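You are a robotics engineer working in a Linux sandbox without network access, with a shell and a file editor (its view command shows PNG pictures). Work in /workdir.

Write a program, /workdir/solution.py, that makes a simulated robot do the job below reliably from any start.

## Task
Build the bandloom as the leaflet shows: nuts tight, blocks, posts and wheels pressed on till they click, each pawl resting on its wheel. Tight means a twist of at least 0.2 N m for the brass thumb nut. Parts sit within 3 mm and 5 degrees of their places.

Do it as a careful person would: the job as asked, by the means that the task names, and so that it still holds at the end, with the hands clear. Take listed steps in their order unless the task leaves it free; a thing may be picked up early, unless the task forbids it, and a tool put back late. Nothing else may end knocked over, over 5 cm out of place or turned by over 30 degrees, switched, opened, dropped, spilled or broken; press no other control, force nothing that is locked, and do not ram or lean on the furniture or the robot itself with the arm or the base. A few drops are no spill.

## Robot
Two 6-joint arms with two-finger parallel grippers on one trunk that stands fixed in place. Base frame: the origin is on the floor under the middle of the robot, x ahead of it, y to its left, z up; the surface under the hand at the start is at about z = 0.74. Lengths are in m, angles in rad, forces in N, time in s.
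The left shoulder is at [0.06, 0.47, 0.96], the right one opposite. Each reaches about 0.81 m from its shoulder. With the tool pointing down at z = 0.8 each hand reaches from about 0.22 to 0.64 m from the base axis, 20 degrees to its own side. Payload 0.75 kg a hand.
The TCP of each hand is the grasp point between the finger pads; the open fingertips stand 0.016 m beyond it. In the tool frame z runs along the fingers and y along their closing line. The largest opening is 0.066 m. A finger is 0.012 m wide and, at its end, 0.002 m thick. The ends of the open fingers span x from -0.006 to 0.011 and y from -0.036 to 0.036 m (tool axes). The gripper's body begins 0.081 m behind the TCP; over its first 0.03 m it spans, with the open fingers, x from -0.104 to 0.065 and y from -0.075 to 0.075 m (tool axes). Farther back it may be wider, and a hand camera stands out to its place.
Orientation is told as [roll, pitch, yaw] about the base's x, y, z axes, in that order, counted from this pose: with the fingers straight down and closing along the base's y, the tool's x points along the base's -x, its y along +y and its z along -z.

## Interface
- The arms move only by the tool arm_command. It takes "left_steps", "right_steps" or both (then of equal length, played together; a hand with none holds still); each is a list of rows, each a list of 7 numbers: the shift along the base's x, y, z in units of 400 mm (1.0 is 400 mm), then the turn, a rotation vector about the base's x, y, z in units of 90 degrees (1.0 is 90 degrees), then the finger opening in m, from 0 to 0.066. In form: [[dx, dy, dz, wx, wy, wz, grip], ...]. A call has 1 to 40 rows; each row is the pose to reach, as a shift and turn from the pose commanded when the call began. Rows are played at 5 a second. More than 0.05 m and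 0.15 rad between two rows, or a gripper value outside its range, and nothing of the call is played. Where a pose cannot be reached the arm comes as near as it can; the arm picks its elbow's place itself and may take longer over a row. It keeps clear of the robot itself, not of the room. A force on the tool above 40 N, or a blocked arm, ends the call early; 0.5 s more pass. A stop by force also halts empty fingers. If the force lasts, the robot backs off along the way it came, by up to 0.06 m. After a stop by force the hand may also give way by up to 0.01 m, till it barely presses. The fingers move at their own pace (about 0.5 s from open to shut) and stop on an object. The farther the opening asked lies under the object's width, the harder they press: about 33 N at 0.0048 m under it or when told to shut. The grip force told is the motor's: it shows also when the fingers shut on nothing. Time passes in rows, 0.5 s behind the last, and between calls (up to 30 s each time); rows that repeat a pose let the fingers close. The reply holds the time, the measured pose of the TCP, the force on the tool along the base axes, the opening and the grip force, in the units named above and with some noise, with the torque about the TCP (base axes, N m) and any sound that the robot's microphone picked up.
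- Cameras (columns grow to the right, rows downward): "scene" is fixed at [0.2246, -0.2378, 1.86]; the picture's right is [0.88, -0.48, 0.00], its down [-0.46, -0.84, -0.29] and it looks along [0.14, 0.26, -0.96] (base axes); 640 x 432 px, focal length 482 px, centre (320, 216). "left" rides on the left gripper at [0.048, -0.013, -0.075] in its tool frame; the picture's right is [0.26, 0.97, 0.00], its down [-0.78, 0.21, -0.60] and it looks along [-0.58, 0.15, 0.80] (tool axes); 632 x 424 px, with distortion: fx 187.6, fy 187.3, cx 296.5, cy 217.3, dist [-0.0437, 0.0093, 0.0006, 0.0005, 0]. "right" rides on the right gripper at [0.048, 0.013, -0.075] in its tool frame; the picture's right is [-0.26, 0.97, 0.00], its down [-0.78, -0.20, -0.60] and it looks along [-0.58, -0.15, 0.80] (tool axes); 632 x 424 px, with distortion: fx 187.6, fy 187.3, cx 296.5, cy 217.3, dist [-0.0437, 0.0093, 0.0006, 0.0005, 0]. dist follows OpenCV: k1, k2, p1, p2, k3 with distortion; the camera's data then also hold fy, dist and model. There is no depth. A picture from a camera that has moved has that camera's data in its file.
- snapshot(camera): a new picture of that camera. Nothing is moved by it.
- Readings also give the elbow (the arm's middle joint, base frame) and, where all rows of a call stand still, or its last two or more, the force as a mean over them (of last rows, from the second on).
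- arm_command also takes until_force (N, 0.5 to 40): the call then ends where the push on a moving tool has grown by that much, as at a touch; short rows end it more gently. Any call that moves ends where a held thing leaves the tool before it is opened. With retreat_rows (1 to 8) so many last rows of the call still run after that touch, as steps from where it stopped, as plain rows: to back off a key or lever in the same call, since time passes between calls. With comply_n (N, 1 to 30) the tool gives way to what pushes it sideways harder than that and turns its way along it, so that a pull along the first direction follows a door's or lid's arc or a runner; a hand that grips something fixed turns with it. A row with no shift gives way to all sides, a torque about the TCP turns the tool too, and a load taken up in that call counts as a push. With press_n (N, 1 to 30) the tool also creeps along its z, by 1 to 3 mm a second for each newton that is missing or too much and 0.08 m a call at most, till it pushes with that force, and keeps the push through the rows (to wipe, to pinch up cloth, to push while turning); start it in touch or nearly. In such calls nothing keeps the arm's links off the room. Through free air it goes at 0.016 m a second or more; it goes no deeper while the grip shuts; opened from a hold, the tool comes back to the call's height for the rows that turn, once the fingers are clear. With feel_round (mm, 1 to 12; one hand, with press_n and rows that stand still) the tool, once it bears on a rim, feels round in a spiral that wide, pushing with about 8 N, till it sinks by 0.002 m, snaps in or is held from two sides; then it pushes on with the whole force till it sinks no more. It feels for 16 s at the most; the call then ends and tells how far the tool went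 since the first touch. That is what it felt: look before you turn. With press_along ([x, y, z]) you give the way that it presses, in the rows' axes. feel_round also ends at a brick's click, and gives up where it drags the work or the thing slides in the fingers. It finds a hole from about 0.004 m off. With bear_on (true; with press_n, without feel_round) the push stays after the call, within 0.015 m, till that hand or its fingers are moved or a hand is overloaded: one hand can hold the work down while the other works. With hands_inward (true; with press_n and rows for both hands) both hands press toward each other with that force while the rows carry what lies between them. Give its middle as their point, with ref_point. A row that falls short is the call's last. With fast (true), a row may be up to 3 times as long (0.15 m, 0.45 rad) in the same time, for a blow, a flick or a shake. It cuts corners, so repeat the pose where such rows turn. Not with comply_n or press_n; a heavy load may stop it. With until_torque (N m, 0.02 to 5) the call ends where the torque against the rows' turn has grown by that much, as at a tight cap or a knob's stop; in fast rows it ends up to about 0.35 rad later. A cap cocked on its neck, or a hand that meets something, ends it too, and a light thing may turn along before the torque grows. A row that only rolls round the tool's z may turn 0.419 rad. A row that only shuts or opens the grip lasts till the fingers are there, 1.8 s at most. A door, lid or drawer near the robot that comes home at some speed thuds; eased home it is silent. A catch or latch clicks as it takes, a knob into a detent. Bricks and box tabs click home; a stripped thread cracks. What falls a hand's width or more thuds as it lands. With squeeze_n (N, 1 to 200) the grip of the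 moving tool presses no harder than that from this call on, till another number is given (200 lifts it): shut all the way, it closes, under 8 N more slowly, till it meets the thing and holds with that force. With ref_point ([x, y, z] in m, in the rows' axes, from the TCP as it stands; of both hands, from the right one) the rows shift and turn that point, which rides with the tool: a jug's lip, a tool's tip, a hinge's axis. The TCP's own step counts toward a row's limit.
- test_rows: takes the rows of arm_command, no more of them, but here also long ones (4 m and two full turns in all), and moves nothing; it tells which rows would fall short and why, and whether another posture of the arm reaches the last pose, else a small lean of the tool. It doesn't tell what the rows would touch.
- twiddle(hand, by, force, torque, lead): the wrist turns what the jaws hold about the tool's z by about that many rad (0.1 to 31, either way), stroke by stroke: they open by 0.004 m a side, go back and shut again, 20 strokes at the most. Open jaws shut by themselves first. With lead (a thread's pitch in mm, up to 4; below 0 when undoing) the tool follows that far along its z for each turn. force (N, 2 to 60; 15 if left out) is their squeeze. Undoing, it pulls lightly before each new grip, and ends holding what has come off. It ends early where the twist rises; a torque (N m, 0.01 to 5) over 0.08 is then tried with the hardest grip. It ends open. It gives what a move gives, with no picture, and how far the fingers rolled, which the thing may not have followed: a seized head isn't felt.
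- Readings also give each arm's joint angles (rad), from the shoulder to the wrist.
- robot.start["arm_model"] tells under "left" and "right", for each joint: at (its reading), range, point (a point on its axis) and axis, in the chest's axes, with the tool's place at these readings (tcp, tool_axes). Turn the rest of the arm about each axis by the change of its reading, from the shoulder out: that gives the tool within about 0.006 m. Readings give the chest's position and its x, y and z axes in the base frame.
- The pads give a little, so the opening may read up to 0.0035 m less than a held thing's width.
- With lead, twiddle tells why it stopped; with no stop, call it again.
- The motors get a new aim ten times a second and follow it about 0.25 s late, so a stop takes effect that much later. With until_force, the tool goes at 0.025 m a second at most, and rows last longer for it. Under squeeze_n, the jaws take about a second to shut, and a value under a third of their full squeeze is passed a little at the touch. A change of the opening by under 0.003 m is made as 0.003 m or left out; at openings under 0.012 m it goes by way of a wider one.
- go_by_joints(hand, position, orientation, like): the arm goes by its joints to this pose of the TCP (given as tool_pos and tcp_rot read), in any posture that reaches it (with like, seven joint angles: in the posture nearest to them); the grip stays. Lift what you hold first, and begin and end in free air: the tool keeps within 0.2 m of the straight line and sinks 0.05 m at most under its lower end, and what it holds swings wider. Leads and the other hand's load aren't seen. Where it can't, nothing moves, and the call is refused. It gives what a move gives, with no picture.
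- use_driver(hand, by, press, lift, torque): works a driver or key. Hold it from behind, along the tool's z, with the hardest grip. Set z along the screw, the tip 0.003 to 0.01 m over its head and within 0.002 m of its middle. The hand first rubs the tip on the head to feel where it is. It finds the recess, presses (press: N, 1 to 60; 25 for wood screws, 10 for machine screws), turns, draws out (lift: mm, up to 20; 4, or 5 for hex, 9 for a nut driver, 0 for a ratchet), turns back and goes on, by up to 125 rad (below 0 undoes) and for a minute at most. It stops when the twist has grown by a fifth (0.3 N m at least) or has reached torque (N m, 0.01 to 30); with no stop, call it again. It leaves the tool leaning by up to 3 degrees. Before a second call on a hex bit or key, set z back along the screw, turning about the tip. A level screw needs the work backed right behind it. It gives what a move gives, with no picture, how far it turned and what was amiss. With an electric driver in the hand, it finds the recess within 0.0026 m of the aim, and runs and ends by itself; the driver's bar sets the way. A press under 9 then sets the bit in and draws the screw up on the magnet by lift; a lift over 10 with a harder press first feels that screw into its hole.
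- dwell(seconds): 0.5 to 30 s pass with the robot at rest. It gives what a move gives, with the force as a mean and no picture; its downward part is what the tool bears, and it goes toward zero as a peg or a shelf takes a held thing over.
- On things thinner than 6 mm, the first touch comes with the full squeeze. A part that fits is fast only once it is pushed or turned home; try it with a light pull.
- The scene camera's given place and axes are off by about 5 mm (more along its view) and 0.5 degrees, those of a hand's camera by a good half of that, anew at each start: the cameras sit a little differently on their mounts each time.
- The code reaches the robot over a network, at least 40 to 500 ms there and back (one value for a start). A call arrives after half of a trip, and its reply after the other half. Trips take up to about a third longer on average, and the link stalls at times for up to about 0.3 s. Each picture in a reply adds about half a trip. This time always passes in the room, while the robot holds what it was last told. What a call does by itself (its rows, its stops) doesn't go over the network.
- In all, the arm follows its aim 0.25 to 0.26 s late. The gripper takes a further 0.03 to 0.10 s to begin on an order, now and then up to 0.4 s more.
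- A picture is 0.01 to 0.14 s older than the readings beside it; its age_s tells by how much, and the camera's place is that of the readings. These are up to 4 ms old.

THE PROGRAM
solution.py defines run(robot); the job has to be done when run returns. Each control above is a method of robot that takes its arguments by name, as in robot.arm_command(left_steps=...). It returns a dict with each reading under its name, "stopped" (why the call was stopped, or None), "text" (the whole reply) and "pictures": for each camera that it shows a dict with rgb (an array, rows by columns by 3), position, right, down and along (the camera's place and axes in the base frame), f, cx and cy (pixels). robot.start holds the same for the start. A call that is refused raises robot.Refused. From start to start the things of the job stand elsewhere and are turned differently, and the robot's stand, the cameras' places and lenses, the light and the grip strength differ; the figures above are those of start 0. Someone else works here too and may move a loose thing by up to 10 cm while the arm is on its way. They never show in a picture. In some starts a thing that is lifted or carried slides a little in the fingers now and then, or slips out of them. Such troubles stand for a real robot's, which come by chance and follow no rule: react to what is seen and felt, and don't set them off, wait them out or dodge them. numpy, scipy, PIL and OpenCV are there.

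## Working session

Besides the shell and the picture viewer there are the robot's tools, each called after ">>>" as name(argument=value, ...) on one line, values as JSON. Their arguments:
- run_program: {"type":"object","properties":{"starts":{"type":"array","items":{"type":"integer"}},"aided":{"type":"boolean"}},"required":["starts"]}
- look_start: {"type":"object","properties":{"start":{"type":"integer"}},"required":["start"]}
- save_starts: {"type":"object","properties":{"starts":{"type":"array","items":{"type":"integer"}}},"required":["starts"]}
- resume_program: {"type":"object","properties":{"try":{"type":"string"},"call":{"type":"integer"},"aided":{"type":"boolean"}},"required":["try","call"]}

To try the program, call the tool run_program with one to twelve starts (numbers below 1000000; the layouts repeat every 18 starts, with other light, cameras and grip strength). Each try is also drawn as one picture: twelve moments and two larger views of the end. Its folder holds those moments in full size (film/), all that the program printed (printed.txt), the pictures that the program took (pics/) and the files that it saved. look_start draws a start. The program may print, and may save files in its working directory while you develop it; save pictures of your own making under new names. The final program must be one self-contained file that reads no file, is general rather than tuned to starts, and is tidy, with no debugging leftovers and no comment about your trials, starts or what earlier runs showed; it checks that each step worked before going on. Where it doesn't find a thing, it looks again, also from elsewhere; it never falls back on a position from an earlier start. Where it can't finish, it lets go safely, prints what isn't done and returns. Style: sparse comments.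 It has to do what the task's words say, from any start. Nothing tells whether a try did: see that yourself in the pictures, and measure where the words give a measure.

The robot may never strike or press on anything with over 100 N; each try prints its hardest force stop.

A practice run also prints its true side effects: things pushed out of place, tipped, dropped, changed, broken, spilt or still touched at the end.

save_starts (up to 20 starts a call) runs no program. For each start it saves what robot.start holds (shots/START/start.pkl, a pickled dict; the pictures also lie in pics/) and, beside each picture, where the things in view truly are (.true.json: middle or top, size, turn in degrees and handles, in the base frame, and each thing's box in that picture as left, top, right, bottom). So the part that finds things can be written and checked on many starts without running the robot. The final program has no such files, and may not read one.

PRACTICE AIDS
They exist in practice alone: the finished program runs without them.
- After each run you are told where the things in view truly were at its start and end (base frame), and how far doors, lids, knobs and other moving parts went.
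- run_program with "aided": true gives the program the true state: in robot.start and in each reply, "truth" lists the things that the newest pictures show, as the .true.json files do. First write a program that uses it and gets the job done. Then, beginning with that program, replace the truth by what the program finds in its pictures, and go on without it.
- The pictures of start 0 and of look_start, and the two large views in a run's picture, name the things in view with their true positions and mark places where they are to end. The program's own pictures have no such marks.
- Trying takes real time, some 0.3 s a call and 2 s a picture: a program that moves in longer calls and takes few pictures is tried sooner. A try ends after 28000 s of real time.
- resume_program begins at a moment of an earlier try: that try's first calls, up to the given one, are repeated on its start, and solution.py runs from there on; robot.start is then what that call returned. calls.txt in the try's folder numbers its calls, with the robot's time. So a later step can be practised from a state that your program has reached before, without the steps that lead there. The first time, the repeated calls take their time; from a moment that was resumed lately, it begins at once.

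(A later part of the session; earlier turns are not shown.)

```bash
cd /workdir; sed -n 100,150p src/b_parts.py; cat src/g_room.py src/h_plan.py
```

```text
    def resting(self, up, yaw, xy, level):
        """Poses with the centre over xy and the lowest point on the level."""
        R = expm(np.multiply.outer(yaw, EZ)) @ swing(up, EZ)
        z = level - (self.shape.corners @ up).min() + self.centre @ up
        return pose(R, np.concatenate([xy, np.broadcast_to(z, np.shape(xy)[:-1])[..., None]], -1) - R @ self.centre)

    def nearest(self, T, other):
        """The same placing as T, turned by a symmetry so that it is most like the other pose."""
        options = T @ self.same
        T = options[np.argmax((options[:, :3, :3] * other[:3, :3]).sum((1, 2)))]
        return pose(swing(other[:3, 2], T[:3, 2]) @ other[:3, :3], T[:3, 3]) if self.round else T


SIDE_PINCHES = ([((x, 0, z), EY, 13.4) for x, z in ((0, 26), (-26, 36), (26, 36))] + [((x, 44, 4.8), EZ, 9.6) for x in (-22, 22)]
                + [((x, 0, 24.9), EZ, 49.8) for x in (-26, 26)])
SIDE_UPS = [EZ, EY, (0, -0.78, -0.62)]
BASE = Kind('base', base_shape(), 1, mass=0.55, centre=(0, 0, -6.6))
PLAIN = Kind('plain side', side_shape(False), 1, ups=SIDE_UPS, pinches=SIDE_PINCHES, mass=0.2, centre=(0, 8, 25))
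EARED = Kind('eared side', side_shape(True), 1, ups=SIDE_UPS, pinches=SIDE_PINCHES, mass=0.2, centre=(0, 8, 26))
BRACE = Kind('brace', Shape().prism(mirrored([(74.1, 0), (74.1, 9.8), (89.8, 9.8), (89.8, 0), (99, 0), (99, 21.9)]), -5.7, 5.7, UPRIGHT),
             2, HALF_TURN, [EZ, EY, -EZ], 2, mass=0.03,
             pinches=[((x, 0, 11), axis, w) for x in (-50, -24, 0, 24, 50) for axis, w in ((EY, 11.4), (EZ, 21.9))])
BEAM = Kind('beam', Shape().lathe([(5, -93.4), (6, -92.4), (6, -72.9), (13.2, -72.9), (14.2, -71.9), (14.2, 71.9), (13.2, 72.9), (6, 72.9),
                                   (6, 90), (8.9, 90), (8.9, 92.5), (5.9, 92.5), (5.9, 106.1), (4.9, 107.1)]),
            2, ROUND, [EX], 0, [((0, 0, z), EY, 28.4) for z in (-40, -18, 4, 26, 48)], 0.07, (0, 0, 4))
BLOCK = Kind('block', Shape(1.5).box(-13.7, 13.7, -6.7, 6.7, 0, 14.5).box(-5.9, 5.9, -6.8, 6.8, -17.3, 0),
             4, HALF_TURN, [EY, -EZ, EZ, (0.91, 0, 0.41), EX], 2, centre=(0, 0, 1.8),
             pinches=[((0, 0, 7.2), EX, 27.4), ((0, 0, 7.2), EY, 13.4), ((0, 0, -9), EX, 11.8), ((0, 0, -9), EY, 13.6)])
POST = Kind('post', Shape(1.5).prism(mirrored([(15.9, 0), (11.9, 63.4), (4.9, 63.4), (4.9, 49.4)]), -7.9, 7.9, UPRIGHT)
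            .box(-9.8, 9.8, -6.7, 6.7, -11.7, 0), 2, HALF_TURN, [EY, (1, 0, 0.063), EZ, -EZ], 2, mass=0.02, centre=(0, 0, 23),
            pinches=[((0, 0, z), axis, w) for z in (9, 24, 40, 55) for axis, w in ((EX, 31.8 - 0.126 * z), (EY, 15.8))])
PAWL = Kind('pawl', pawl_shape(), 2, ups=[EZ, -EZ, EY, (-0.2, -1, 0)], stands=2, centre=(11, -1, 0),
            pinches=[((19, -1.4, 0), unit((0.07, 1, 0)), 8.4), ((0, 0, 0), EY, 17.2), ((2, 0, 0), EZ, 12), ((26, -1.8, 0), EZ, 12)])
WHEEL = Kind('wheel', knob_shape().lathe([(22, 0), (22, 8)]), 2, ROUND, [EZ, -EZ, (0.94, 0, -0.33)], 2, mass=0.03, centre=(0, 0, 11),
             pinches=[((0, 0, 18), EY, 30.8), ((0, 0, 4), EY, 46), ((4, 0, 14), EZ, 28)],
             fine=toothed(knob_shape(), [(20.35, -2.77), (23.9, -1.93), (23.6, 2.31), (20.3, 3.0)], 12, 0, 8))
NUT = Kind('nut', bored([(7.4, -7), (7.4, -1.3), (12.7, -1.3), (12.7, 7)], 7), 2, ROUND, [EZ, -EZ, EX], 2, mass=0.04, centre=(0, 0, 1),
           pinches=[((0, 0, 2.3), EY, 25), ((3, 0, 0), EZ, 14)],
           fine=toothed(bored([(7.4, -7), (7.4, -1.4)], 7), [(12.04, -2.1), (13.3, 0), (12.04, 2.1)], 16, -1.4, 7))
BOBBIN = Kind('bobbin', bored([(16, -27.5), (16, -22.3), (13.7, -22.3), (13.7, 22.3), (16, 22.3), (16, 27.5)], 27.5),
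              1, np.r_[ROUND, turn(EX, PI) @ ROUND], [EZ, EX], mass=0.02,
              pinches=[((0, 0, 0), EY, 27.4), ((0, 0, 10), EY, 27.4), ((0, 0, 24), EY, 32), ((2, 0, 0), EZ, 55)])
HEDDLE = Kind('heddle', Shape().box(-100, 100, -3.6, 3.6, 0, 15.9).box(-60.7, 60.7, -3.6, 3.6, -66.2, -54.7)
              .block((-57, 57), (-2, 2), (-54.7, 0)), 1, HALF_TURN, [EY], 0, mass=0.04, centre=(0, 0, -18),
              pinches=[((x, 0, 8), EY, 7.2) for x in (-28, 0, 28)] + [((x, 0, 8), EZ, 15.9) for x in (-72, 72)])
KINDS = [BASE, PLAIN, EARED, HEDDLE, BEAM, BRACE, POST, WHEEL, BOBBIN, BLOCK, NUT, PAWL]

SHEET = Kind('mat', mat_shape())
LEAFLET = Kind('leaflet', Shape(4).box(-150.5, 150.5, -205.5, 205.5, -3, 0), ups=[(0.866, 0, 0.5)])
PLATE = Kind('plate', plate_shape())


# ---------------------------------------------------------------- room to move

TURRET = [(115, 830), (115, 875), (85, 875), (85, 1020)]
TRUNK = Shape().block((0.0, 175), (-600, 600), (TABLE / MM, 830)).lathe(TURRET, at_mm(60, 470)).lathe(TURRET, at_mm(60, -470)).done()


@functools.cache
def tiles(shape):
    """The shape's surface points sorted into small patches: where each begins, its middle and its radius."""
    P = shape.skin(0.003 if shape.radius < 0.17 else 0.006 if shape.radius < 0.21 else 0.02).astype(np.float32)
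    which = np.unique(np.floor(P / max(0.03, shape.radius / 5)), axis=0, return_inverse=True)[1].ravel()
    P, first = P[np.argsort(which)], np.cumsum(np.r_[0, np.bincount(which)])
    lo, hi = np.minimum.reduceat(P, first[:-1]), np.maximum.reduceat(P, first[:-1])
    return P, first, (lo + hi) / 2, np.linalg.norm(hi - lo, axis=1) / 2


class Room:
    """The table, the things on it and any other solids, as obstacles; nothing is to go below the floor."""

    def __init__(self, things, solids=(), floor=TABLE):
        self.things, self.floor, self.patches = things, floor, []
        solids = [t.solid for t in things if t.kind is not SHEET] + list(solids) + [(TRUNK, np.eye(4))]
        for shape, T in solids:
            P, first = apply(np.float32(T), tiles(shape)[0]), tiles(shape)[1].tolist()
            self.patches += [P[i:j] for i, j in zip(first, first[1:])]
        self.middles = np.concatenate([apply(T, tiles(shape)[2]) for shape, T in solids])
        self.radii = np.concatenate([tiles(shape)[3] for shape, _ in solids])

    def clearance(self, solids, cap=0.02, ground=True):
        """The least distance of the (shape, pose) pairs from the obstacles, if it is under the cap."""
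        for shape, T in solids:
            P = apply(T, shape.corners)
            if ground and P[:, 2].min() < self.floor + 0.03 + cap:
                cap = min(cap, (P[:, 2] - level_at(self.things, P).clip(self.floor)).min())
            M = (self.middles - T[:3, 3]) @ T[:3, :3]
            near = np.flatnonzero(np.maximum(shape.lo - M, M - shape.hi).max(1) < self.radii + cap)
            near = near[shape.distance(M[near]) < self.radii[near] + cap] if len(near) > 4 else near
            if len(near) and cap > 0:
                cap = min(cap, float(shape.distance((np.concatenate([self.patches[i] for i in near]) - T[:3, 3]) @ T[:3, :3]).min()))
        return cap


def lowest(solids):
    return min(apply(T, shape.corners)[:, 2].min() for shape, T in solids)


def raised(arm, q, height):
    """Joint angles near q with the hand and what it holds at least so high."""
    T = arm.tool(q)
    rise = max(0.0, height - lowest(arm.solids(q)))
    inward = unit((arm.shoulder - T[:3, 3]) * (1, 1, 0))
    options = arm.joints(moved(T, rise * EZ + np.arange(12)[:, None] * 0.01 * inward))
    options = options[(slack(options) > 0) & (abs(options - q).max(1) < 1.2)]
    return options[0] if len(options) else q - 2.2 * rise * np.eye(6)[1]


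def route(arm, goal, room):
    """Joint waypoints to the goal that keep clear of the room and carry nothing beyond the table's edge, or None."""
    def length(a, b):
        return abs(b - a) @ (0.6, 0.6, 0.5, 0.15, 0.25, 0.15)

    def clear(a, b):
        for s in np.random.default_rng(0).permutation(np.linspace(0, 1, int(length(a, b) / 0.02) + 2)):
            q = a + s * (b - a)
            solids, here = arm.solids(q), arm.tool(q)[:3, 3]
            need = min([margin] + [c + 0.25 * norm(here - p) for c, p in ends])
            if room.clearance(solids[:-1], need) < need or (arm.held and here[0] < edge):
                return False
        return True

    def shortened(path):
        if len(path) < 3:
            return path
        i = next((i for i in range(len(path) - 1, 1, -1) if clear(path[0], path[i])), 1)
        return path[:1] + shortened(path[i:])

    ends = [(room.clearance(arm.solids(q)[:-1]), arm.tool(q)[:3, 3]) for q in (arm.q, goal)]
    if ends[1][0] < 0 or slack(goal) < 0:
        return None
    ends = [(min(c, 0.7 * c) - 0.001, p) for c, p in ends]
    edge = min([room.things[0].T[0, 3] - 0.19] + [p[0] - 0.04 for _, p in ends])
    for margin, height in itertools.product((0.015, 0.01), (0, 0.8, 0.84, 0.88, 0.92)):
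        a, b = (raised(arm, q, height) for q in (arm.q, goal))
        path = [arm.q, a] + [raised(arm, a + (b - a) * s, height) for s in (0.33, 0.67) if height] + [b, goal]
        if all(map(clear, path, path[1:])):
            return shortened(path)[1:]
    rng, trees = np.random.default_rng(1), ([[arm.q]], [[goal]])
    for attempt in range(1200):
        own, far = trees[attempt % 2], trees[1 - attempt % 2]
        path = own[int(len(own) * rng.random() ** 0.5)]
        T = arm.tool(path[-1])
        step = rng.normal(0, (0.03, 0.03, 0.02, 0.1, 0.1, 0.1)) + np.r_[rng.exponential(0.025) * EZ - rng.exponential(0.025) * T[:3, 2], 0, 0, 0]
        q = arm.joints(nudged(T, step * rng.random())) if rng.random() < 0.6 else path[-1] + (far[0][0] - path[-1]) * rng.exponential(0.25, 6)
        if slack(q) > 0 and length(q, path[-1]) < 0.6 and clear(path[-1], q):
            own.append(path + [q])
            link = min(far, key=lambda other: length(other[-1], q))
            if clear(q, link[-1]):
                return shortened((own[-1] + link[::-1])[::1 - 2 * (attempt % 2)])[1:]
    return None


# ---------------------------------------------------------------- planning grasps

TIP = np.array([3.9, 0, 15.8]) * MM
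BITES = {0.002: 0.5, 0.005: 0.1, 0.009: 0.0}
SPARE, BACK = 0.005, 0.035
PRESSED = BLOCK, POST, WHEEL
WEDGE = Shape().solid(np.concatenate([FINGERS[0].hulls[0] / MM + (0, y, 0) for y in (0, SPARE / MM)])).done()
WEDGE_EDGES = np.concatenate([np.linspace(a, b, 10) for a, b in (((9, 0, 16), (17, 5, -27)), ((-1, 0, 16), (-16, 4, -27)),
                                                                 ((9, 7, 16), (17, 25, -27)), ((-1, 7, 16), (-16, 23, -27)))]) * MM
PALM_POINTS = np.float32(np.r_[grid((-25, 28), (-75, -35, 35, 75), [-70]), grid((-118, -70), (-24, 24), [-88]), grid([67], (-25, 25), [-70])] * MM)
MEETINGS = [(np.array([0.37 + x, -0.07 + y, z]), expm(w)) for z in (0.87, 0.91, 0.95)
            for x, y, w in ((0, 0, (0, 0, 0)), (0, -0.04, (0.3, 0, 0)), (0, 0, (0, -0.4, 0)), (0, 0, (0, 0.4, 0)), (0, 0, (-0.3, 0, 0)),
                            (0, 0, (0, 0, 0.4)), (0, 0, (0, 0, -0.4)))]


class Goal:
    """Where a part belongs in the base's frame, and the way it goes in and how deep.

    play is how far it may stand out when it is let go, out and spin tell how it was last seen to stand.
    """

    def __init__(self, kind, T, depth, way=-EZ):
        self.kind, self.T, self.depth, self.way = kind, T, depth * MM, way
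        self.thing, self.done, self.clicked, self.presses, self.out, self.spin = None, False, False, 0, 0.0, 0.0
        self.play = {NUT: 0.008, BLOCK: 0.009, HEDDLE: 0.008}.get(kind, 0.0045)

    def admits(self, T):
        """Whether a part at this pose in the base's frame is in its place, or as far in as it gets before it is driven home."""
        off = diff(self.kind.nearest(T, self.T), self.T).reshape(2, 3)
        (aside, tilt), (self.out, self.spin) = np.linalg.norm(np.cross(off, self.way), axis=1), -off @ self.way
        log('say', '  placed', mm(off), self.kind.name)  #dbg
        return (aside < 0.003 and tilt * self.kind.shape.radius < 0.005 and abs(self.spin) < 0.25
                and -0.003 < self.out < (0.009 if self.kind in (NUT, PAWL, *PRESSED) else 0.003))

    def station(self, planner, base, room):
        way = base.T[:3, :3] @ self.way
        station = Station(planner, self.poses(base), room, -way * (self.depth + 0.006), way, {NUT: 100, BLOCK: 3, POST: 3}.get(self.kind, 0.6))
        station.cost[..., planner.widths < 0.02] += np.inf if self.kind is NUT else 0
        return station

    def poses(self, base):
        """The poses in which the part may be let go: a pawl raised, the bobbin half way down its spindle."""
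        turns = turn(EZ, np.radians([45, 30, 60, 72])) if self.kind is PAWL else self.kind.same
        return base.T @ self.T @ at_mm(z=22 * (self.kind is BOBBIN)) @ turns


def goals():
    """The parts' places, in the leaflet's order."""
    across, ends, sides = turn(EZ, PI / 2), (-1, 1), (1, -1)
    return [Goal(PLAIN, at_mm(0, MID + 82) @ turn(EZ, PI), 21), Goal(EARED, at_mm(0, MID - 82), 21),
            *[Goal(NUT, at_mm(0, MID + 40 * s, 16.6), 11.2) for s in sides],
            *[Goal(BRACE, at_mm(55 * e, MID, 30) @ across, 20) for e in ends],
            *[Goal(BEAM, at_mm(115 * e, MID, 51) @ UPRIGHT, 30) for e in ends],
            *[Goal(BLOCK, at_mm(115 * e, MID + 82 * s, 74.8), 17.3) for s in sides for e in ends],
            *[Goal(WHEEL, at_mm(115 * e, MID - 92.5, 51) @ UPRIGHT, 14.6, EY) for e in ends],
            *[Goal(PAWL, at_mm(82 * e, MID - 96.5, 79.5) @ UPRIGHT @ turn(EY, PI * (e < 0)), 16.5, EY) for e in ends],
            *[Goal(POST, at_mm(0, MID + 82 * s, 49.8), 11.7) for s in sides],
            Goal(BOBBIN, at_mm(70, 95.6, 27.5), 24), Goal(HEDDLE, at_mm(0, MID, 99.2) @ across, 14)]


@functools.cache
def grasps(kind):
    """Tool poses in the part's frame, one for each set that its symmetry makes alike, with their widths and costs."""
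    rows, skin, tip = [], kind.shape.skin(0.003), TIP * (0.2 if kind is NUT else 0.8, 1, 1)
    for (p, axis, width), (bite, cost) in itertools.product(kind.pinches, BITES.items()):
        poses = (pose(swing(EY, axis), p) @ turn(EY, np.arange(24) * PI / 12)[:, None] @ HALF_TURN @ pose(p=bite * EZ - tip)).reshape(-1, 4, 4)
        lever = norm(np.cross(kind.centre - p, axis))
        for G in poses:
            P = apply(inv(G), skin)
            P[:, 1] = abs(P[:, 1])
            if PALM.distance(P[::4]).min() > 0.01 and FINGERS[0].distance(P - (width / 2 + 0.002) * EY).min() > 0.0008:
                rows.append((G, width, cost + 150 * kind.mass * lever))
    G, widths, costs = map(np.array, zip(*rows))
    copies = np.unique((kind.same[:, None] @ G).reshape(-1, 16).round(4) + 0.0, axis=0, return_inverse=True)[1].reshape(-1, len(G))
    keep = np.sort(np.unique(copies.min(0), return_index=True)[1])
    return G[keep], widths[keep], costs[keep]


def tightness(gap):
    return np.where(gap > 0.001, 0.3 * (0.004 / np.clip(gap, 0.001, 0.01)) ** 2 - 0.048, np.inf)


def awkwardness(q):
    """A cost for joints near their limits."""
    room = slack(q)
    return np.where(room > 0.02, 0.03 / np.clip(room, 0.02, 0.3) - 0.1, np.inf)


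class Station:
    """What each arm's grasps cost for a part at any of some poses; `entry` leads out of its place.

    The costs are first guessed, and raised by a check for collisions when a plan relies on them.
    """

    def __init__(self, planner, poses, room, entry, way=-EZ, strictness=0.4, skews=(0,)):
        self.planner, self.room, self.entry = planner, room, entry
        self.poses, skews = np.tile(poses, (len(skews), 1, 1)), np.repeat(skews, len(poses))
        self.tools = self.poses[:, None] @ planner.grasps @ (pose(p=TIP) @ turn(EX, skews) @ pose(p=-TIP))[:, None]
        self.cost, self.checked = np.full((2,) + self.tools.shape[:2], np.inf), set()
        s, g = np.nonzero(self.tools[..., 2, 2] < -0.2)
        T = self.tools[s, g]
        tips = WEDGE_EDGES[::10] + planner.widths[g, None, None] / 2 * EY
        tips = apply(T, np.concatenate([tips, tips * (1, -1, 1)], 1))
        height = (tips[..., 2] - level_at(room.things, tips)).min(1)
        cost = np.where(height > 0.0005, 0.0003 / height.clip(0.0005, 0.003) - 0.1, np.inf) + strictness * angle(T[:, :3, 2], way) ** 2
        cost += 8 * abs(skews[s])
        for a, arm in enumerate(planner.arms):
            q = arm.joints(np.array([T, moved(T, entry), T @ shift(z=-BACK)]))
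            self.cost[a, s, g] = cost + awkwardness(q).max(0) + np.where(abs(q - q[0]).max((0, 2)) < 1, 0, np.inf)

    def best(self, a, g):
        """The poses of the part and of the tool."""
        s = np.argmin(self.cost[a, :, g])
        return self.poses[s], self.tools[s, g]

    def confirm(self, a, g):
        s = np.argmin(self.cost[a, :, g])
        if (a, s, g) in self.checked:
            return True
        T, arm, width = self.tools[s, g], self.planner.arms[a], self.planner.widths[g]
        hand = hand_solids(T, width + 2 * SPARE)
        gap = self.room.clearance(hand[1:] + hand_solids(T, width)[1:] + hand_solids(moved(T, self.entry * 0.7), width)[1:], 0.01, False)
        bulk = [(PALM, T), (PALM, moved(T, self.entry * 1.4)), (PALM, T @ shift(z=-BACK)), (FOREARM, arm.frames(arm.joints(T))[1])]
        gap = min(gap, self.room.clearance(bulk, 0.015) - 0.005) if gap > 0 else gap
        self.cost[a, s, g] += tightness(gap)
        self.checked.add((a, s, g))
        return False


class Planner:
    """Finds chains of grasps that bring a part from one station to another, passing it from hand to hand on the way.

    If the part is held, that grasp is added as the last one. Grasps like the shunned ones cost more.
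    """

    def __init__(self, arms, kind, room, shunned):
        self.arms, self.kind, self.room, self.skip = arms, kind, room, 4 * len(shunned) % len(MEETINGS)
        self.grasps, self.widths, self.own = grasps(kind)
        for G in shunned:
            self.own = self.own + 0.8 * np.exp(-(((kind.same[:, None] @ self.grasps - G) * (2, 2, 2, 80)) ** 2).sum((2, 3)).min(0))
        self.holding = np.full((2, len(self.own) + 1), np.inf)
        for a, arm in enumerate(arms):
            if arm.held:
                self.grasps, self.widths, self.own = np.r_[self.grasps, [inv(arm.hold)]], np.r_[self.widths, arm.width], np.r_[self.own, 0]
                self.holding[a, -1] = 0
        self.copies = kind.same[::1 + kind.round]
        facing = self.grasps[:, :3, 2] @ np.swapaxes((self.copies[:, None] @ self.grasps)[..., :3, 2], 1, 2)
        self.passes, self.which, self.meetings = np.float32(self.passing(facing).min(0)), {}, {}

    @staticmethod
    def passing(facing):
        """The least cost of a handover, from the cosine of the angle between the hands."""
        return np.where((facing < 0.7) & (facing > -0.9), 2 + 0.5 * (facing + 0.3) ** 2, np.inf)

    def check_fingers(self, g):
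        """Raises the costs of handovers from this grasp by how near the fingers come."""
        T = np.float32(inv(self.grasps[g]) @ self.copies[:, None] @ self.grasps)
        cost = self.passing(T[..., 2, 2])
        s, h = np.nonzero(np.isfinite(cost) & (T[..., 2, 2] > -0.15))
        cost[s, h] += tightness(PALM.distance(apply(T[s, h], PALM_POINTS).reshape(-1, 3)).reshape(len(s), -1).min(1, initial=1) - 0.011)
        s, h = np.nonzero(cost < np.inf)
        P = np.float32(WEDGE_EDGES + self.widths[h, None, None] / 2 * EY)
        P = apply(T[s, h], np.concatenate([P, P * np.float32([1, -1, 1])], 1))
        P[..., 1] = abs(P[..., 1]) - self.widths[g] / 2
        cost[s, h] += 2 * tightness(WEDGE.distance(P.reshape(-1, 3)).reshape(P.shape[:2]).min(1, initial=1) - 0.001)
        self.passes[g] = self.passes[:, g] = np.maximum(self.passes[g], cost.min(0))
        self.which[g] = cost.argmin(0)

    def meeting(self, a, g, h):
        """A pose of the part in which arm a can pass it on, and the other hand's pose in the part's frame; or None."""
        tools = [self.grasps[g], self.copies[self.which[g][h]] @ self.grasps[h]]
        solids = [s for G, i in zip(tools, (g, h)) for s in hand_solids(G, self.widths[i] + 2 * SPARE)]
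        if PALM.distance(apply(inv(tools[0]) @ tools[1], PALM.skin(0.012))).min() < 0.012:
            return None
        up, left = -unit(tools[0][:3, 2] + tools[1][:3, 2]), unit(tools[1][:3, 2] - tools[0][:3, 2]) * self.arms[a].sign
        frame = inv(pose(np.array([np.cross(left, up), left, up]).T, self.kind.centre))
        for p, R in MEETINGS[self.skip:] + MEETINGS[:self.skip]:
            T = pose(R, p) @ frame
            if (all(slack(self.arms[i].joints(T @ G @ shift(z=-d))) > 0.1 for i, G in zip((a, 1 - a), tools) for d in (0, BACK))
                    and self.room.clearance([(shape, T @ U) for shape, U in solids + [(self.kind.shape, np.eye(4))]], 0.03) >= 0.03):
                return T, tools[1]
        return None

    def confirm(self, a, g, h):
        if g not in self.which:
            return self.check_fingers(g)
        if (a, g, h) not in self.meetings:
            self.meetings[a, g, h] = self.meeting(a, g, h)
        if not self.meetings[a, g, h]:
            self.passes[g, h] = np.inf
        return self.meetings[a, g, h]

    def chain(self, start, end, limit=12):
        """The cost and the (arm, grasp) links of the cheapest chain; without a start it begins with the grasp that holds."""
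        for _ in range(3000):
            first, ahead = start.cost.min(1) if start else self.holding, [np.float32(end.cost.min(1) + self.own)]
            while len(ahead) < 4 and min(limit, (first + ahead).min()) > first.min() + ahead[0].min() + 2 * len(ahead):
                ahead.append((self.passes + ahead[-1][::-1, None]).min(2) + np.float32(self.own))
            total = first + ahead
            n, a, g = best_of(-total)
            if not total[n, a, g] < limit:
                break
            links = [(a, g)]
            for rest in ahead[:n][::-1]:
                links.append((1 - a, np.argmin(self.passes[g] + rest[1 - a])))
                a, g = links[-1]
            if all([not start or start.confirm(*links[0]), end.confirm(a, g)]) and all(self.confirm(*p, q[1]) for p, q in zip(links, links[1:])):
                return total.min(), links
        return np.inf, []
```

```bash
cd /workdir; cat src/i_eyes.py src/j_hands.py
```

```text
# ---------------------------------------------------------------- moving about and looking

LEANS = [(0, 0, 0)] + [(t * np.cos(a), t * np.sin(a), 0) for t in (0.3, 0.6, 0.85) for a in np.arange(8) * PI / 4]
STANCES = (expm(LEANS)[:, None] @ ROUND[::2, :3, :3] @ DOWN).reshape(-1, 3, 3)
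RESTING, HELD = (0.001, 0.001, 0.0004, 0.02, 0.02, 0.04), (0.0015, 0.0003, 0.0012, 0.02, 0.05, 0.02)
NEAR, FAR = np.array([0.24, -0.56]), np.array([0.77, 0.84])


class Mishap(Exception):
    """Something did not go as meant."""


class Eyes:
    """The arms with their cameras, and what is known of the table. The mat is the first of the things."""

    def __init__(self, robot):
        self.robot, self.heard = robot, []
        self.arms = [Arm(robot, side, self.heard) for side in ('left', 'right')]
        self.things, self.loom, self.still, self.duds, self.scene = [], [], [], [], None
        self.rng, self.failures, self.trying, self.shunned = np.random.default_rng(0), 0, None, []

    @property
    def base(self):
        return self.loom[0]

    @property
    def held(self):
        return [arm.held for arm in self.arms if arm.held][:1]

    def other(self, arm):
        return self.arms[arm.sign > 0]

    def loose(self, kind=None):
        return [t for t in self.things if t.kind in ([kind] if kind else KINDS) and t not in self.loom and not t.in_hand]

    def room(self, *without, arm=None, floor=TABLE):
        return Room([t for t in self.things if t not in without and not t.in_hand], self.other(arm).solids() if arm else (), floor)

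    def scenery(self):
        return self.things + [Thing(LIMBS[shape], T) for arm in self.arms for shape, T in [(RAIL, arm.tool())] + hand_solids(arm.tool(), arm.gap)[1:]]

    def check(self, arm):
        """After a move: notes where the held part is, and whether it is still there."""
        thing = arm.held
        if thing:
            thing.T = arm.tool() @ arm.hold
            if arm.gap < 0.6 * arm.width or 'left the tool' in str(arm.stopped):
                thing.T = rested(thing.kind, thing.T, self.things)
                arm.held, arm.load, arm.stopped, thing.in_hand, thing.lost = None, 0.0, 'empty', False, True
                raise Mishap(f'the {thing.kind.name} slipped out')
        if arm.stopped:
            raise Mishap(f'the {arm.side} arm stopped: {arm.stopped}')

    def travel(self, arm, T, grip=None, floor=TABLE):
        arm.bias, arm.gap = np.eye(4), arm.gap if grip is None else grip
        path = route(arm, arm.joints(T), self.room(arm=arm, floor=floor))
        if path is None:
            raise Mishap(f'no way for the {arm.side} arm')
        arm.glide(path, grip=grip)
        self.check(arm)
        if norm((arm.tool() - T)[:3, 3]) > 0.009 and norm(arm.force) < 12:
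            log('say', 'ADRIFT', arm.side, mm(diff(arm.tool(), T)))  #dbg
            arm.aim, arm.adrift = arm.q + arm.lead(arm.q, 0), 1.0
            self.line(arm, T)

    def line(self, arm, T, speed=0.01, **how):
        arm.glide(list(arm.joints(between(arm.tool(), T, np.array([0.5, 1])))), speed, **how)
        self.check(arm)

    def settle(self, arm, T, tolerance=0.0008, tries=3):
        arm.settle(arm.joints(T), tolerance, tries)
        self.check(arm)

    def park(self, arm, floor=TABLE):
        T = pose(expm(-1.1 * arm.sign * EZ) @ DOWN, (0.18, 0.23 * arm.sign, 1.0))
        if not arm.held and norm(arm.tool()[:3, 3] - T[:3, 3]) > 0.03:
            self.travel(arm, T, floor=floor)
        if not arm.held and arm.adrift:
            arm.go_by_joints(arm.joints(T))

    def overview(self):
        """A picture from the scene camera."""
        view = View(self.robot.snapshot(camera='scene')['pictures']['scene'])
        view.T = self.scene.T if self.scene else view.T
        view.cover([solid for arm in self.arms for solid in arm.solids()])
        return view

    def tour(self, arm, spots, count, height, seen=None, variety=0.3):
        """Pictures of the spots from so many places, with the hand above the height; `seen` adds up how well each was shown."""
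        seen, views = np.zeros(len(spots)) if seen is None else seen, []
        hand = np.concatenate([apply(T, shape.corners) for shape, T in hand_solids(np.eye(4), WIDEST)])
        R, own = STANCES[self.rng.integers(len(STANCES), size=4000)], spots[np.argsort(-arm.sign * spots[:, 1])[:len(spots) * 3 // 5 + 1]]
        xy = own[self.rng.integers(len(own), size=len(R)), :2] + self.rng.normal(0, 0.04, (len(R), 2))
        T = pose(R, np.c_[xy, height + 0.02 - (R[:, 2] @ hand.T).min(1) + self.rng.exponential(0.03, len(R)) * (height < 0.82)])
        T = T[(slack(arm.joints(T)) > 0.08) & (T[:, 0, 3] > 0.24)][:1200]
        lens = copy.copy(arm.lens)
        lens.T = arm.eye()
        lens.cover(hand_solids(np.eye(4), WIDEST)[1:])
        X = apply(np.float32(inv(T @ arm.eye())), np.float32(spots))
        uv, far = lens.lens(X), np.linalg.norm(X, axis=2)
        shown = ((uv > 12) & (uv < lens.size - 12)).all(-1) & ~lens.covered.ravel()[lens.cells(uv)] & (X[..., 2] > 0.4 * far)
        worth = shown * ((T @ arm.eye())[:, 2:3, 3] - MAT) / far * (0.2 / far.clip(0.12)) ** 2 * min(1, len(spots) / 100 + 0.2)
        room, q, novelty = self.room(arm=arm), arm.joints(T), np.full(len(T), 1.5)
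        self.park(self.other(arm))
        while len(views) < count and novelty.any():
            i = np.argmax((1 - np.exp(-worth)) @ np.exp(-seen) * novelty ** variety + 1e-9 * novelty)
            novelty[i] = 0
            if room.clearance(hand_solids(T[i], WIDEST), 0.025) >= 0.025:
                self.travel(arm, T[i], WIDEST, height)
                views.append(arm.snapshot())
                seen += worth[i] * views[-1].open_to(spots, [t.solid for t in self.loom])
                novelty = np.minimum(novelty, np.linalg.norm((q - q[i]) * (1, 1, 1, 1, 1.3, 0.5), axis=1))
        self.park(arm, height)
        return views

    def survey(self):
        """Finds the mat and the base, calibrates the arms by them, and finds the parts."""
        for arm in self.arms:
            arm.go_by_joints(arm.joints(pose(expm(-1.1 * arm.sign * EZ) @ DOWN, (0.18, 0.23 * arm.sign, 1.0))))
        scene = self.scene = self.overview()
        mat = find_slab(scene, SHEET, TABLE, (0.5, 0.1), (0.12, 0.22), (-0.24, 0.24), (-1.5, 0, -1.5), 0.18)
        plate = find_slab(scene, PLATE, MAT, mat.T[:2, 3], (0.1, 0.16), (0, PI), (0, 4, 0))
        self.things = [mat, find_slab(scene, LEAFLET, TABLE, mat.T[:2, 3] + (0.31, 0), (0.06, 0.17), (-0.33, 0.33), (-3, 0, 0.5))]
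        spots = apply(mat.T, grid(np.arange(-0.17, 0.18, 0.04), np.arange(-0.43, 0.46, 0.04), [0.005]))
        seen, views = np.zeros(len(spots)), []
        for arm in self.arms:
            own = self.tour(arm, spots, 6, 0.86, seen, 1)
            fit_mount(arm, own)
            align_roughly(arm, [arm.locate(v) for v in own], scene, mat, plate)
            views += own
        for sigmas in ((9, 8, 7, 6, 5, 4), (4, 3, 3, 2, 2, 1.5)):
            calibrate(self.arms, [v.arm.locate(v) for v in views], scene, [mat, plate], [plate], sigmas)
        self.loom = [max((Thing(BASE, T) for T in plate.T @ HALF_TURN), key=lambda base: rate(base, views, []))]
        self.things += self.loom + [Thing(kind, mat.T @ T) for kind, T in FITTINGS]
        spots = apply(mat.T, grid(np.arange(-0.21, 0.24, 0.04), np.arange(-0.53, 0.66, 0.04), [0.005]))
        spots = spots[level_at(self.things, spots) < MAT + 0.005]
        seen = np.zeros(len(spots))
        views += self.tour(self.arms[1], spots[spots[:, 1] < mat.T[1, 3] + 0.1], 8, 0.835)
        views += self.tour(self.arms[0], spots[spots[:, 1] > mat.T[1, 3] - 0.1], 5, 0.86)
        for sigmas in ((3, 2, 2, 1.5, 1.2, 1), (3, 2.5, 2, 1.5, 1.5, 1.2)):
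            calibrate(self.arms, views, scene, [mat, self.base] + [t for t in self.loose() if t.fit > 0.52], self.things, sigmas)
            for thing, (_, T) in zip(self.things[3:], FITTINGS):
                thing.T = mat.T @ T
            self.things = [t for t in self.things if t.merit > 0.05]
            for thing in self.loose():
                refine(thing, best_views(views + [scene], thing, self.things, 6)[0], self.things)
            find(KINDS[1:], views + [scene], self.things, NEAR, FAR)
        for thing in self.loose():
            thing.lost = thing.merit < 0.04
        if self.lacking():
            self.search(self.lacking())
        self.still = self.loose()
        log('survey', self, views)  #dbg

    def find_loom(self, view, reach):
        """Seeks the loom within the reach of where it was, and moves it if it fits clearly better elsewhere."""
        def fitted(motion):
            loom = [Thing(t.kind, motion @ t.T) for t in self.loom]
            count, fit = adjust([(view, t) for t in loom[:3]], [loom], spread(FLAT), (4, 3, 2, 2, 1.5, 1.2), others + loom)[2].T
            return count @ fit / (count.sum() + 20), loom

        centre, others = pose(p=self.base.T[:3, 3]), [t for t in self.scenery() if t not in self.loom]
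        step = 0.012 if hasattr(view, 'arm') else reach
        motions = (pose(p=box_of(reach, step))[:, None] @ centre @ turn(EZ, np.arange(-7, 8) * reach) @ inv(centre)).reshape(-1, 4, 4)
        shifts = box_of(step / 2, 0.003)
        i, j = best_of(sum(edge_scores(view, t.shape, motions @ t.T, shifts, 3, 80) for t in self.loom[:3]))
        (kept, near), (fit, far) = fitted(np.eye(4)), fitted(moved(motions[i], shifts[j]))
        loom = far if fit > kept + 0.05 else near
        log('say', '  loom fit %.2f %.2f' % (kept, fit), mm(diff(loom[0].T, self.base.T)))  #dbg
        if hasattr(view, 'arm') or abs(loom[0].T - self.base.T)[:2].max(0) @ (0.15, 0, 0, 1) > 0.004:
            for thing, found in zip(self.loom, loom):
                thing.T = found.T

    def align(self, views, *free):
        """Fits the views, the loom and the free things to one another. Returns how well the loom fits."""
        marks = [t for t in self.things if t.kind in (SHEET, BASE) or t in free or t.kind in KINDS and not t.in_hand and not t.lost
                 and min(norm(t.centre - v.T[:3, 3]) for v in views) < 0.12 + t.shape.radius]
        prior = spread(*[(0.0015, 0.006)] * len(views), (0.001, 0.001, 0.0002, 0.001, 0.001, 0.005), *[RESTING] * len(free))
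        fits = adjust([(v, t) for t in marks for v in views], [[v] for v in views] + [self.loom] + [[t] for t in free], prior,
                      (3, 2.5, 2, 1.5, 1.2, 1), self.scenery())[2].reshape(len(marks), len(views), 2)
        for thing, (count, fit) in zip(marks, np.swapaxes(fits, 1, 2)):
            thing.fit = count @ fit / (count.sum() + 8)
        log('look', self, views[-1], marks)  #dbg
        count, fit = fits[[t in self.loom[:3] for t in marks]].reshape(-1, 2).T
        log('say', '  loom %d %.2f' % (count.sum(), count @ fit / (count.sum() + 1)))  #dbg
        return (count @ fit + 30) / (count.sum() + 30)

    def look(self, arm, *free):
        """Takes a picture with the hand, and corrects by it where the hand is, the free things, and the part in the hand."""
        view = arm.snapshot()
        before, poses = view.T, [t.T for t in free]
        if self.align([view], *free) < 0.42:
            view.T = before
            for thing, T in zip(free, poses):
                thing.T = T
            self.find_loom(view, 0.024)
            self.align([view], *free)
        arm.bias = view.T @ inv(before) @ arm.bias
        for thing in free:
            sharpen(thing, [view], self.scenery(), spread(RESTING))
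        if arm.held:
            self.look_in_hand(arm, view)
        return view

    def look_in_hand(self, arm, view):
        thing, tool, scenery, sigmas = arm.held, arm.tool(), self.scenery(), (6, 5, 4, 3, 2, 1.5, 1.2, 1)
        R, T = tool[:3, :3], tool @ arm.hold
        motion = np.block([[R, np.cross(R.T, apply(T, thing.kind.centre) - apply(tool, TIP)).T], [0 * R, R]])
        prior = motion @ spread(HELD) @ motion.T
        found = fitted(thing, T, [view], scenery, prior, sigmas)
        if found.fit < 0.55:
            poses = tool @ pose(expm(grid((0, -0.2, 0.2), np.arange(-0.64, 0.65, 0.08), [0])), TIP) @ pose(p=-TIP) @ arm.hold
            shifts = grid(np.arange(-5, 6), [0], np.arange(-5, 6)) * 0.0025 @ R.T
            scores = edge_scores(view, thing.shape, poses, shifts, 3, 80)
            slid = fittest(fitted(thing, moved(poses[i], shifts[np.argmax(scores[i])]), [view], scenery, prior, sigmas)
                           for i in np.argsort(-scores.max(1))[:5])
            found = slid if slid.fit > found.fit + 0.08 else found
        thing.T, thing.fit = thing.kind.nearest(found.T, T), found.fit
        sharpen(thing, [view], scenery, prior)
        log('hold', self, view, diff(inv(tool) @ thing.T, arm.hold), thing.fit)  #dbg
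        arm.hold = inv(tool) @ thing.T

    def lacking(self):
        return [kind for kind in KINDS if sum(t.kind is kind for t in self.things) < kind.count]

    def gather(self, lo, hi, count, height):
        """About so many pictures of the ground between two corners, each arm taking those on its side."""
        spots, views = grid(*[np.linspace(a, b, int((b - a) / 0.04) + 2) for a, b in zip(lo, hi)], [MAT + 0.02]), []
        for arm in self.arms:
            side = (spots[:, 1] - 0.03) * arm.sign
            own = spots[side > -0.08 if hi[1] - lo[1] > 0.15 else np.full(len(side), side.mean() > 0)]
            views += self.tour(arm, own, int(np.ceil(count * len(own) / len(spots))), height) if len(own) else []
        for view in views:
            self.align([view])
        return views

    def search(self, kinds):
        """Looks over the whole table for the lacking parts of these kinds."""
        find(kinds, self.gather(NEAR, FAR, 12, MAT + 0.1) + [self.overview()], self.things, NEAR - 0.05, FAR + 0.05, 0.3, self.duds)
        log('say', 'search', [(t.kind.name, t.centre, round(t.merit, 2)) for t in self.things[-2:] if t.kind in kinds])  #dbg

    def refind(self, thing):
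        """Seeks a lost thing where it was, then farther round; till then it stays an obstacle."""
        kind, views, others = thing.kind, [], [t for t in self.things if t is not thing]
        turns = grid([0], [0], [0], *[np.array([0, -1, 1]) * min(0.25, 0.01 / kind.shape.radius)] * 3)
        for reach, count, doubt in ((0.02, 3, 0), (0.11, 5, 0.1)):
            lo, hi = (np.clip(thing.centre[:2] + sign * (reach + kind.shape.radius / 2), NEAR, FAR) for sign in (-1, 1))
            views += self.gather(lo, hi, count, MAT + (0.1 if kind.shape.radius > 0.03 else 0.07))
            found = seek(kind, nudged(thing.T, turns), box_of(0.008, 0.004, (-0.008, -0.004, 0, 0.004)), views, others)
            if found and found.fit > 0.5 and strain(found, others) < 0.003:
                others.append(found)
            else:
                find([kind], views + [self.overview()], others, lo - 0.05, hi + 0.05, doubt, self.duds)
            log('say', 'refind', kind.name, reach, '%.2f' % (found.fit if found else 0), [(t.centre, round(t.merit, 2)) for t in others[len(self.things) - 1:]])  #dbg
            if len(others) >= len(self.things):
                self.things = others
                return
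        self.things = others
        self.search([kind])

    def take_stock(self):
        """With both hands out of the way, sees what has moved since the last time, and finds whatever is lost."""
        for arm in self.arms:
            self.park(arm)
        old, self.scene = self.scene, self.overview()
        self.find_loom(self.scene, 0.04)
        change = (tones(cv2.blur(self.scene.rgb, (2, 2))) - tones(cv2.blur(old.rgb, (2, 2)))) / np.float32([0.14, 0.1, 0.35])
        for thing in self.loose():
            P = apply(thing.T, thing.shape.skin(0.004))
            P = P[self.scene.open_to(P, in_front(old, thing, self.things)) & old.open_to(P)]
            if len(P) and thing in self.still and np.mean(abs(sample(change, old.project(P))).max(1) > 1) > 0.45:
                thing.lost = True
        for thing in [t for t in self.loose() if t.lost and not self.held]:
            log('say', 'lost', thing.kind.name, thing.centre)  #dbg
            self.refind(thing)
        self.still = self.loose()


# ---------------------------------------------------------------- taking, passing and putting down

class Hands(Eyes):
    def __init__(self, robot):
        super().__init__(robot)
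        self.goals = goals()

    def reach(self, arm, thing, G):
        """From just behind it, goes to the pose G in the thing's frame."""
        self.line(arm, thing.T @ G @ shift(z=-0.012))
        self.line(arm, thing.T @ G, 0.005)
        self.settle(arm, thing.T @ G, 0.001)

    def close(self, arm, thing, G, width):
        tip = pose(p=TIP)
        miss = diff(inv(thing.T @ G @ tip) @ arm.tool() @ tip, np.eye(4))
        axis = max((sign * axis for _, axis, _ in thing.kind.pinches for sign in (1, -1)), key=lambda axis: axis @ G[:3, 1])
        G = G @ tip if thing.kind.round else pose(swing(G[:3, 1], axis) @ G[:3, :3], apply(G, TIP))
        if norm(miss[:3]) < 0.006:
            arm.set_grip(0)
        log('say', '  close', arm.side, thing.kind.name, 'miss', mm(miss), 'gap', mm([arm.gap, width]), arm.squeeze)  #dbg
        if not -0.003 - 0.08 * width * thing.kind.round < arm.gap - width < 0.003:
            self.back_off(arm, width)
            thing.lost = not thing.in_hand
            raise Mishap(f'the fingers missed the {thing.kind.name}')
        arm.held, arm.hold, arm.width = thing, tip @ inv(G @ nudged(np.eye(4), miss * (1, 0, 1, 0, 1, 0))), arm.gap
        arm.load, thing.in_hand = thing.kind.mass, True
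        self.still = [t for t in self.still if t is not thing]

    def back_off(self, arm, width):
        arm.set_grip(width + 2 * SPARE)
        self.line(arm, arm.tool() @ shift(z=-BACK))

    def let_go(self, arm):
        arm.held.in_hand = self.other(arm).held is arm.held
        arm.held, arm.load = None, 0.0
        self.back_off(arm, arm.width)

    def way_out(self, thing):
        """The shift that lifts the thing, or draws it out of a place on the loom."""
        for goal in self.goals:
            off = apply(inv(self.base.T), thing.T[:3, 3]) - goal.T[:3, 3]
            if goal.kind is thing.kind and norm(np.cross(off, goal.way)) < 0.006 and abs(off @ goal.way) < goal.depth:
                return -self.base.T[:3, :3] @ goal.way * (goal.depth + 0.01 + 0.022 * (goal.kind is BOBBIN))
        return 0.03 * EZ

    def pick(self, arm, thing, G, width):
        self.park(self.other(arm))
        room, gap, out, self.trying = self.room(arm=arm), width + 2 * SPARE, self.way_out(thing), G
        far = [T for T in thing.T @ G @ pose(p=np.outer((0.085, 0.07, 0.055), -EZ))
               if slack(arm.joints(T)) > 0.03 and room.clearance(hand_solids(T, gap)) > 0.005]
        self.travel(arm, far[0] if far else thing.T @ G @ shift(z=-BACK), gap)
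        for near in range(2):
            if near:
                self.line(arm, thing.T @ G @ shift(z=-BACK), 0.02)
            before = thing.T
            self.look(arm, thing)
            log('say', '  seen', mm(diff(thing.T, before)), 'fit %.2f' % thing.fit)  #dbg
            if thing.fit < max(0.38 - 0.05 * self.failures, 0.25):
                thing.T, thing.lost, self.trying = before, True, None
                self.duds.append(thing.centre)
                raise Mishap(f'the {thing.kind.name} is not where it was')
        self.reach(arm, thing, G)
        self.close(arm, thing, G, width)
        self.line(arm, moved(arm.tool(), out), 0.006)
        self.look(arm)

    def hand_over(self, giver, T, G, width):
        """Holds the part out at T for the other hand, which takes it at G in the part's frame."""
        taker, thing, self.trying = self.other(giver), giver.held, G
        self.travel(giver, T @ inv(giver.hold))
        self.look_in_hand(giver, giver.snapshot())
        self.travel(taker, thing.T @ G @ shift(z=-BACK), width + 2 * SPARE)
        self.look_across(taker, thing)
        self.reach(taker, thing, G)
        self.close(taker, thing, G, width)
        self.let_go(giver)
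        self.check(taker)
        self.park(giver)
        self.look_in_hand(taker, taker.snapshot())

    def look_across(self, arm, thing):
        """Corrects where the hand is by the part that the other hand holds."""
        view, scenery = arm.snapshot(), self.scenery()
        before = view.T
        adjust([(view, thing)], [[view], [thing]], spread((0.0015, 0.006), (0.0003, 0.015)), (5, 4, 3, 2.5, 2, 1.5, 1.2, 1), scenery)
        arm.bias = view.T @ inv(before) @ arm.bias
        log('look', self, view, [thing])  #dbg
        log('say', '  across fit %.2f' % rate(thing, [view], scenery))  #dbg

    def fetch(self, things, destination):
        """Brings one of the things into a hand that can take it to a station. Returns the arm and the part's pose there."""
        kind = things[0].kind
        for _ in range(6):
            planner = Planner(self.arms, kind, self.room(), self.shunned)
            end, cost, links = destination(planner), 12, []
            holder = next((arm for arm in self.arms if arm.held), None)
            for thing in [None] if holder else things:
                skews = (0,) if kind.round or kind.mass > 0.03 else (0, -0.15, 0.15, -0.3, 0.3)
                start = thing and Station(planner, thing.T @ kind.same, self.room(thing), self.way_out(thing), skews=skews)
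                option = planner.chain(start, end, cost)
                if option[1]:
                    (cost, links), chosen = option, (thing, start)
            log('say', 'plan', kind.name, '%.1f' % cost, ['LR'[a] + '%.0f' % (planner.widths[g] / MM) for a, g in links])  #dbg
            if not links:
                raise Mishap(f'no way to move the {kind.name}')
            (a, g), (thing, start) = links[0], chosen
            if not holder:
                self.pick(self.arms[a], thing, inv(thing.T) @ start.best(a, g)[1], planner.widths[g])
            elif len(links) > 1:
                self.hand_over(holder, *planner.meetings[a, g, links[1][1]], planner.widths[links[1][1]])
            else:
                return holder, end.best(a, g)[0]
            log('checkpoint', self, 'holding ' + kind.name)  #dbg
        raise Mishap(f'the {kind.name} does not come to lie right in the hand')

    def put_aside(self, thing, taken=()):
        """Lays the thing on a free spot nearby; `taken` are solids to keep away from as well."""
        kind, room = thing.kind, Room([t for t in self.things if t is not thing], taken)
        spots = grid(np.arange(self.things[0].T[0, 3] - 0.15, 0.62, 0.015), np.arange(-0.55, 0.75, 0.015))
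        free = np.array([(np.linalg.norm(room.middles[:, :2] - p, axis=1) - room.radii).min() for p in spots]) - kind.shape.radius
        levels = level_at(self.things, spots[:, None] + ROUND[::3, :2, 0] * (kind.shape.radius + 0.015))
        reach = np.min([np.linalg.norm(spots - arm.shoulder[:2], axis=1) for arm in self.arms], 0)
        cost = np.linalg.norm(spots - thing.centre[:2], axis=1) + 10 * (0.04 - free).clip(0) + 3 * (reach - 0.5).clip(0) + 9 * (np.ptp(levels, axis=1) > 0.002)
        i, up = np.argmin(cost + 0.3 * (levels[:, 0] < MAT - 0.002)), kind.ups[0] if self.failures < 4 else thing.T[2, :3]
        yaws = np.arange(1 if kind.round and abs(up[2]) > 0.99 else 12) * PI / 6
        poses = (kind.resting(up, yaws, np.tile(spots[i], (len(yaws), 1)), levels[i, 0])[:, None] @ kind.same).reshape(-1, 4, 4)
        arm, T = self.fetch([thing], lambda planner: Station(planner, poses, self.room(thing), 0.02 * EZ))
        self.travel(arm, moved(T, 0.025 * EZ) @ inv(arm.hold))
        self.look(arm)
        self.line(arm, T @ inv(arm.hold), 0.005, push=-3 * EZ)
        self.let_go(arm)
        thing.T = rested(kind, thing.T, self.things)
        self.look(arm, thing)
        thing.lost = thing.fit < 0.4
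```

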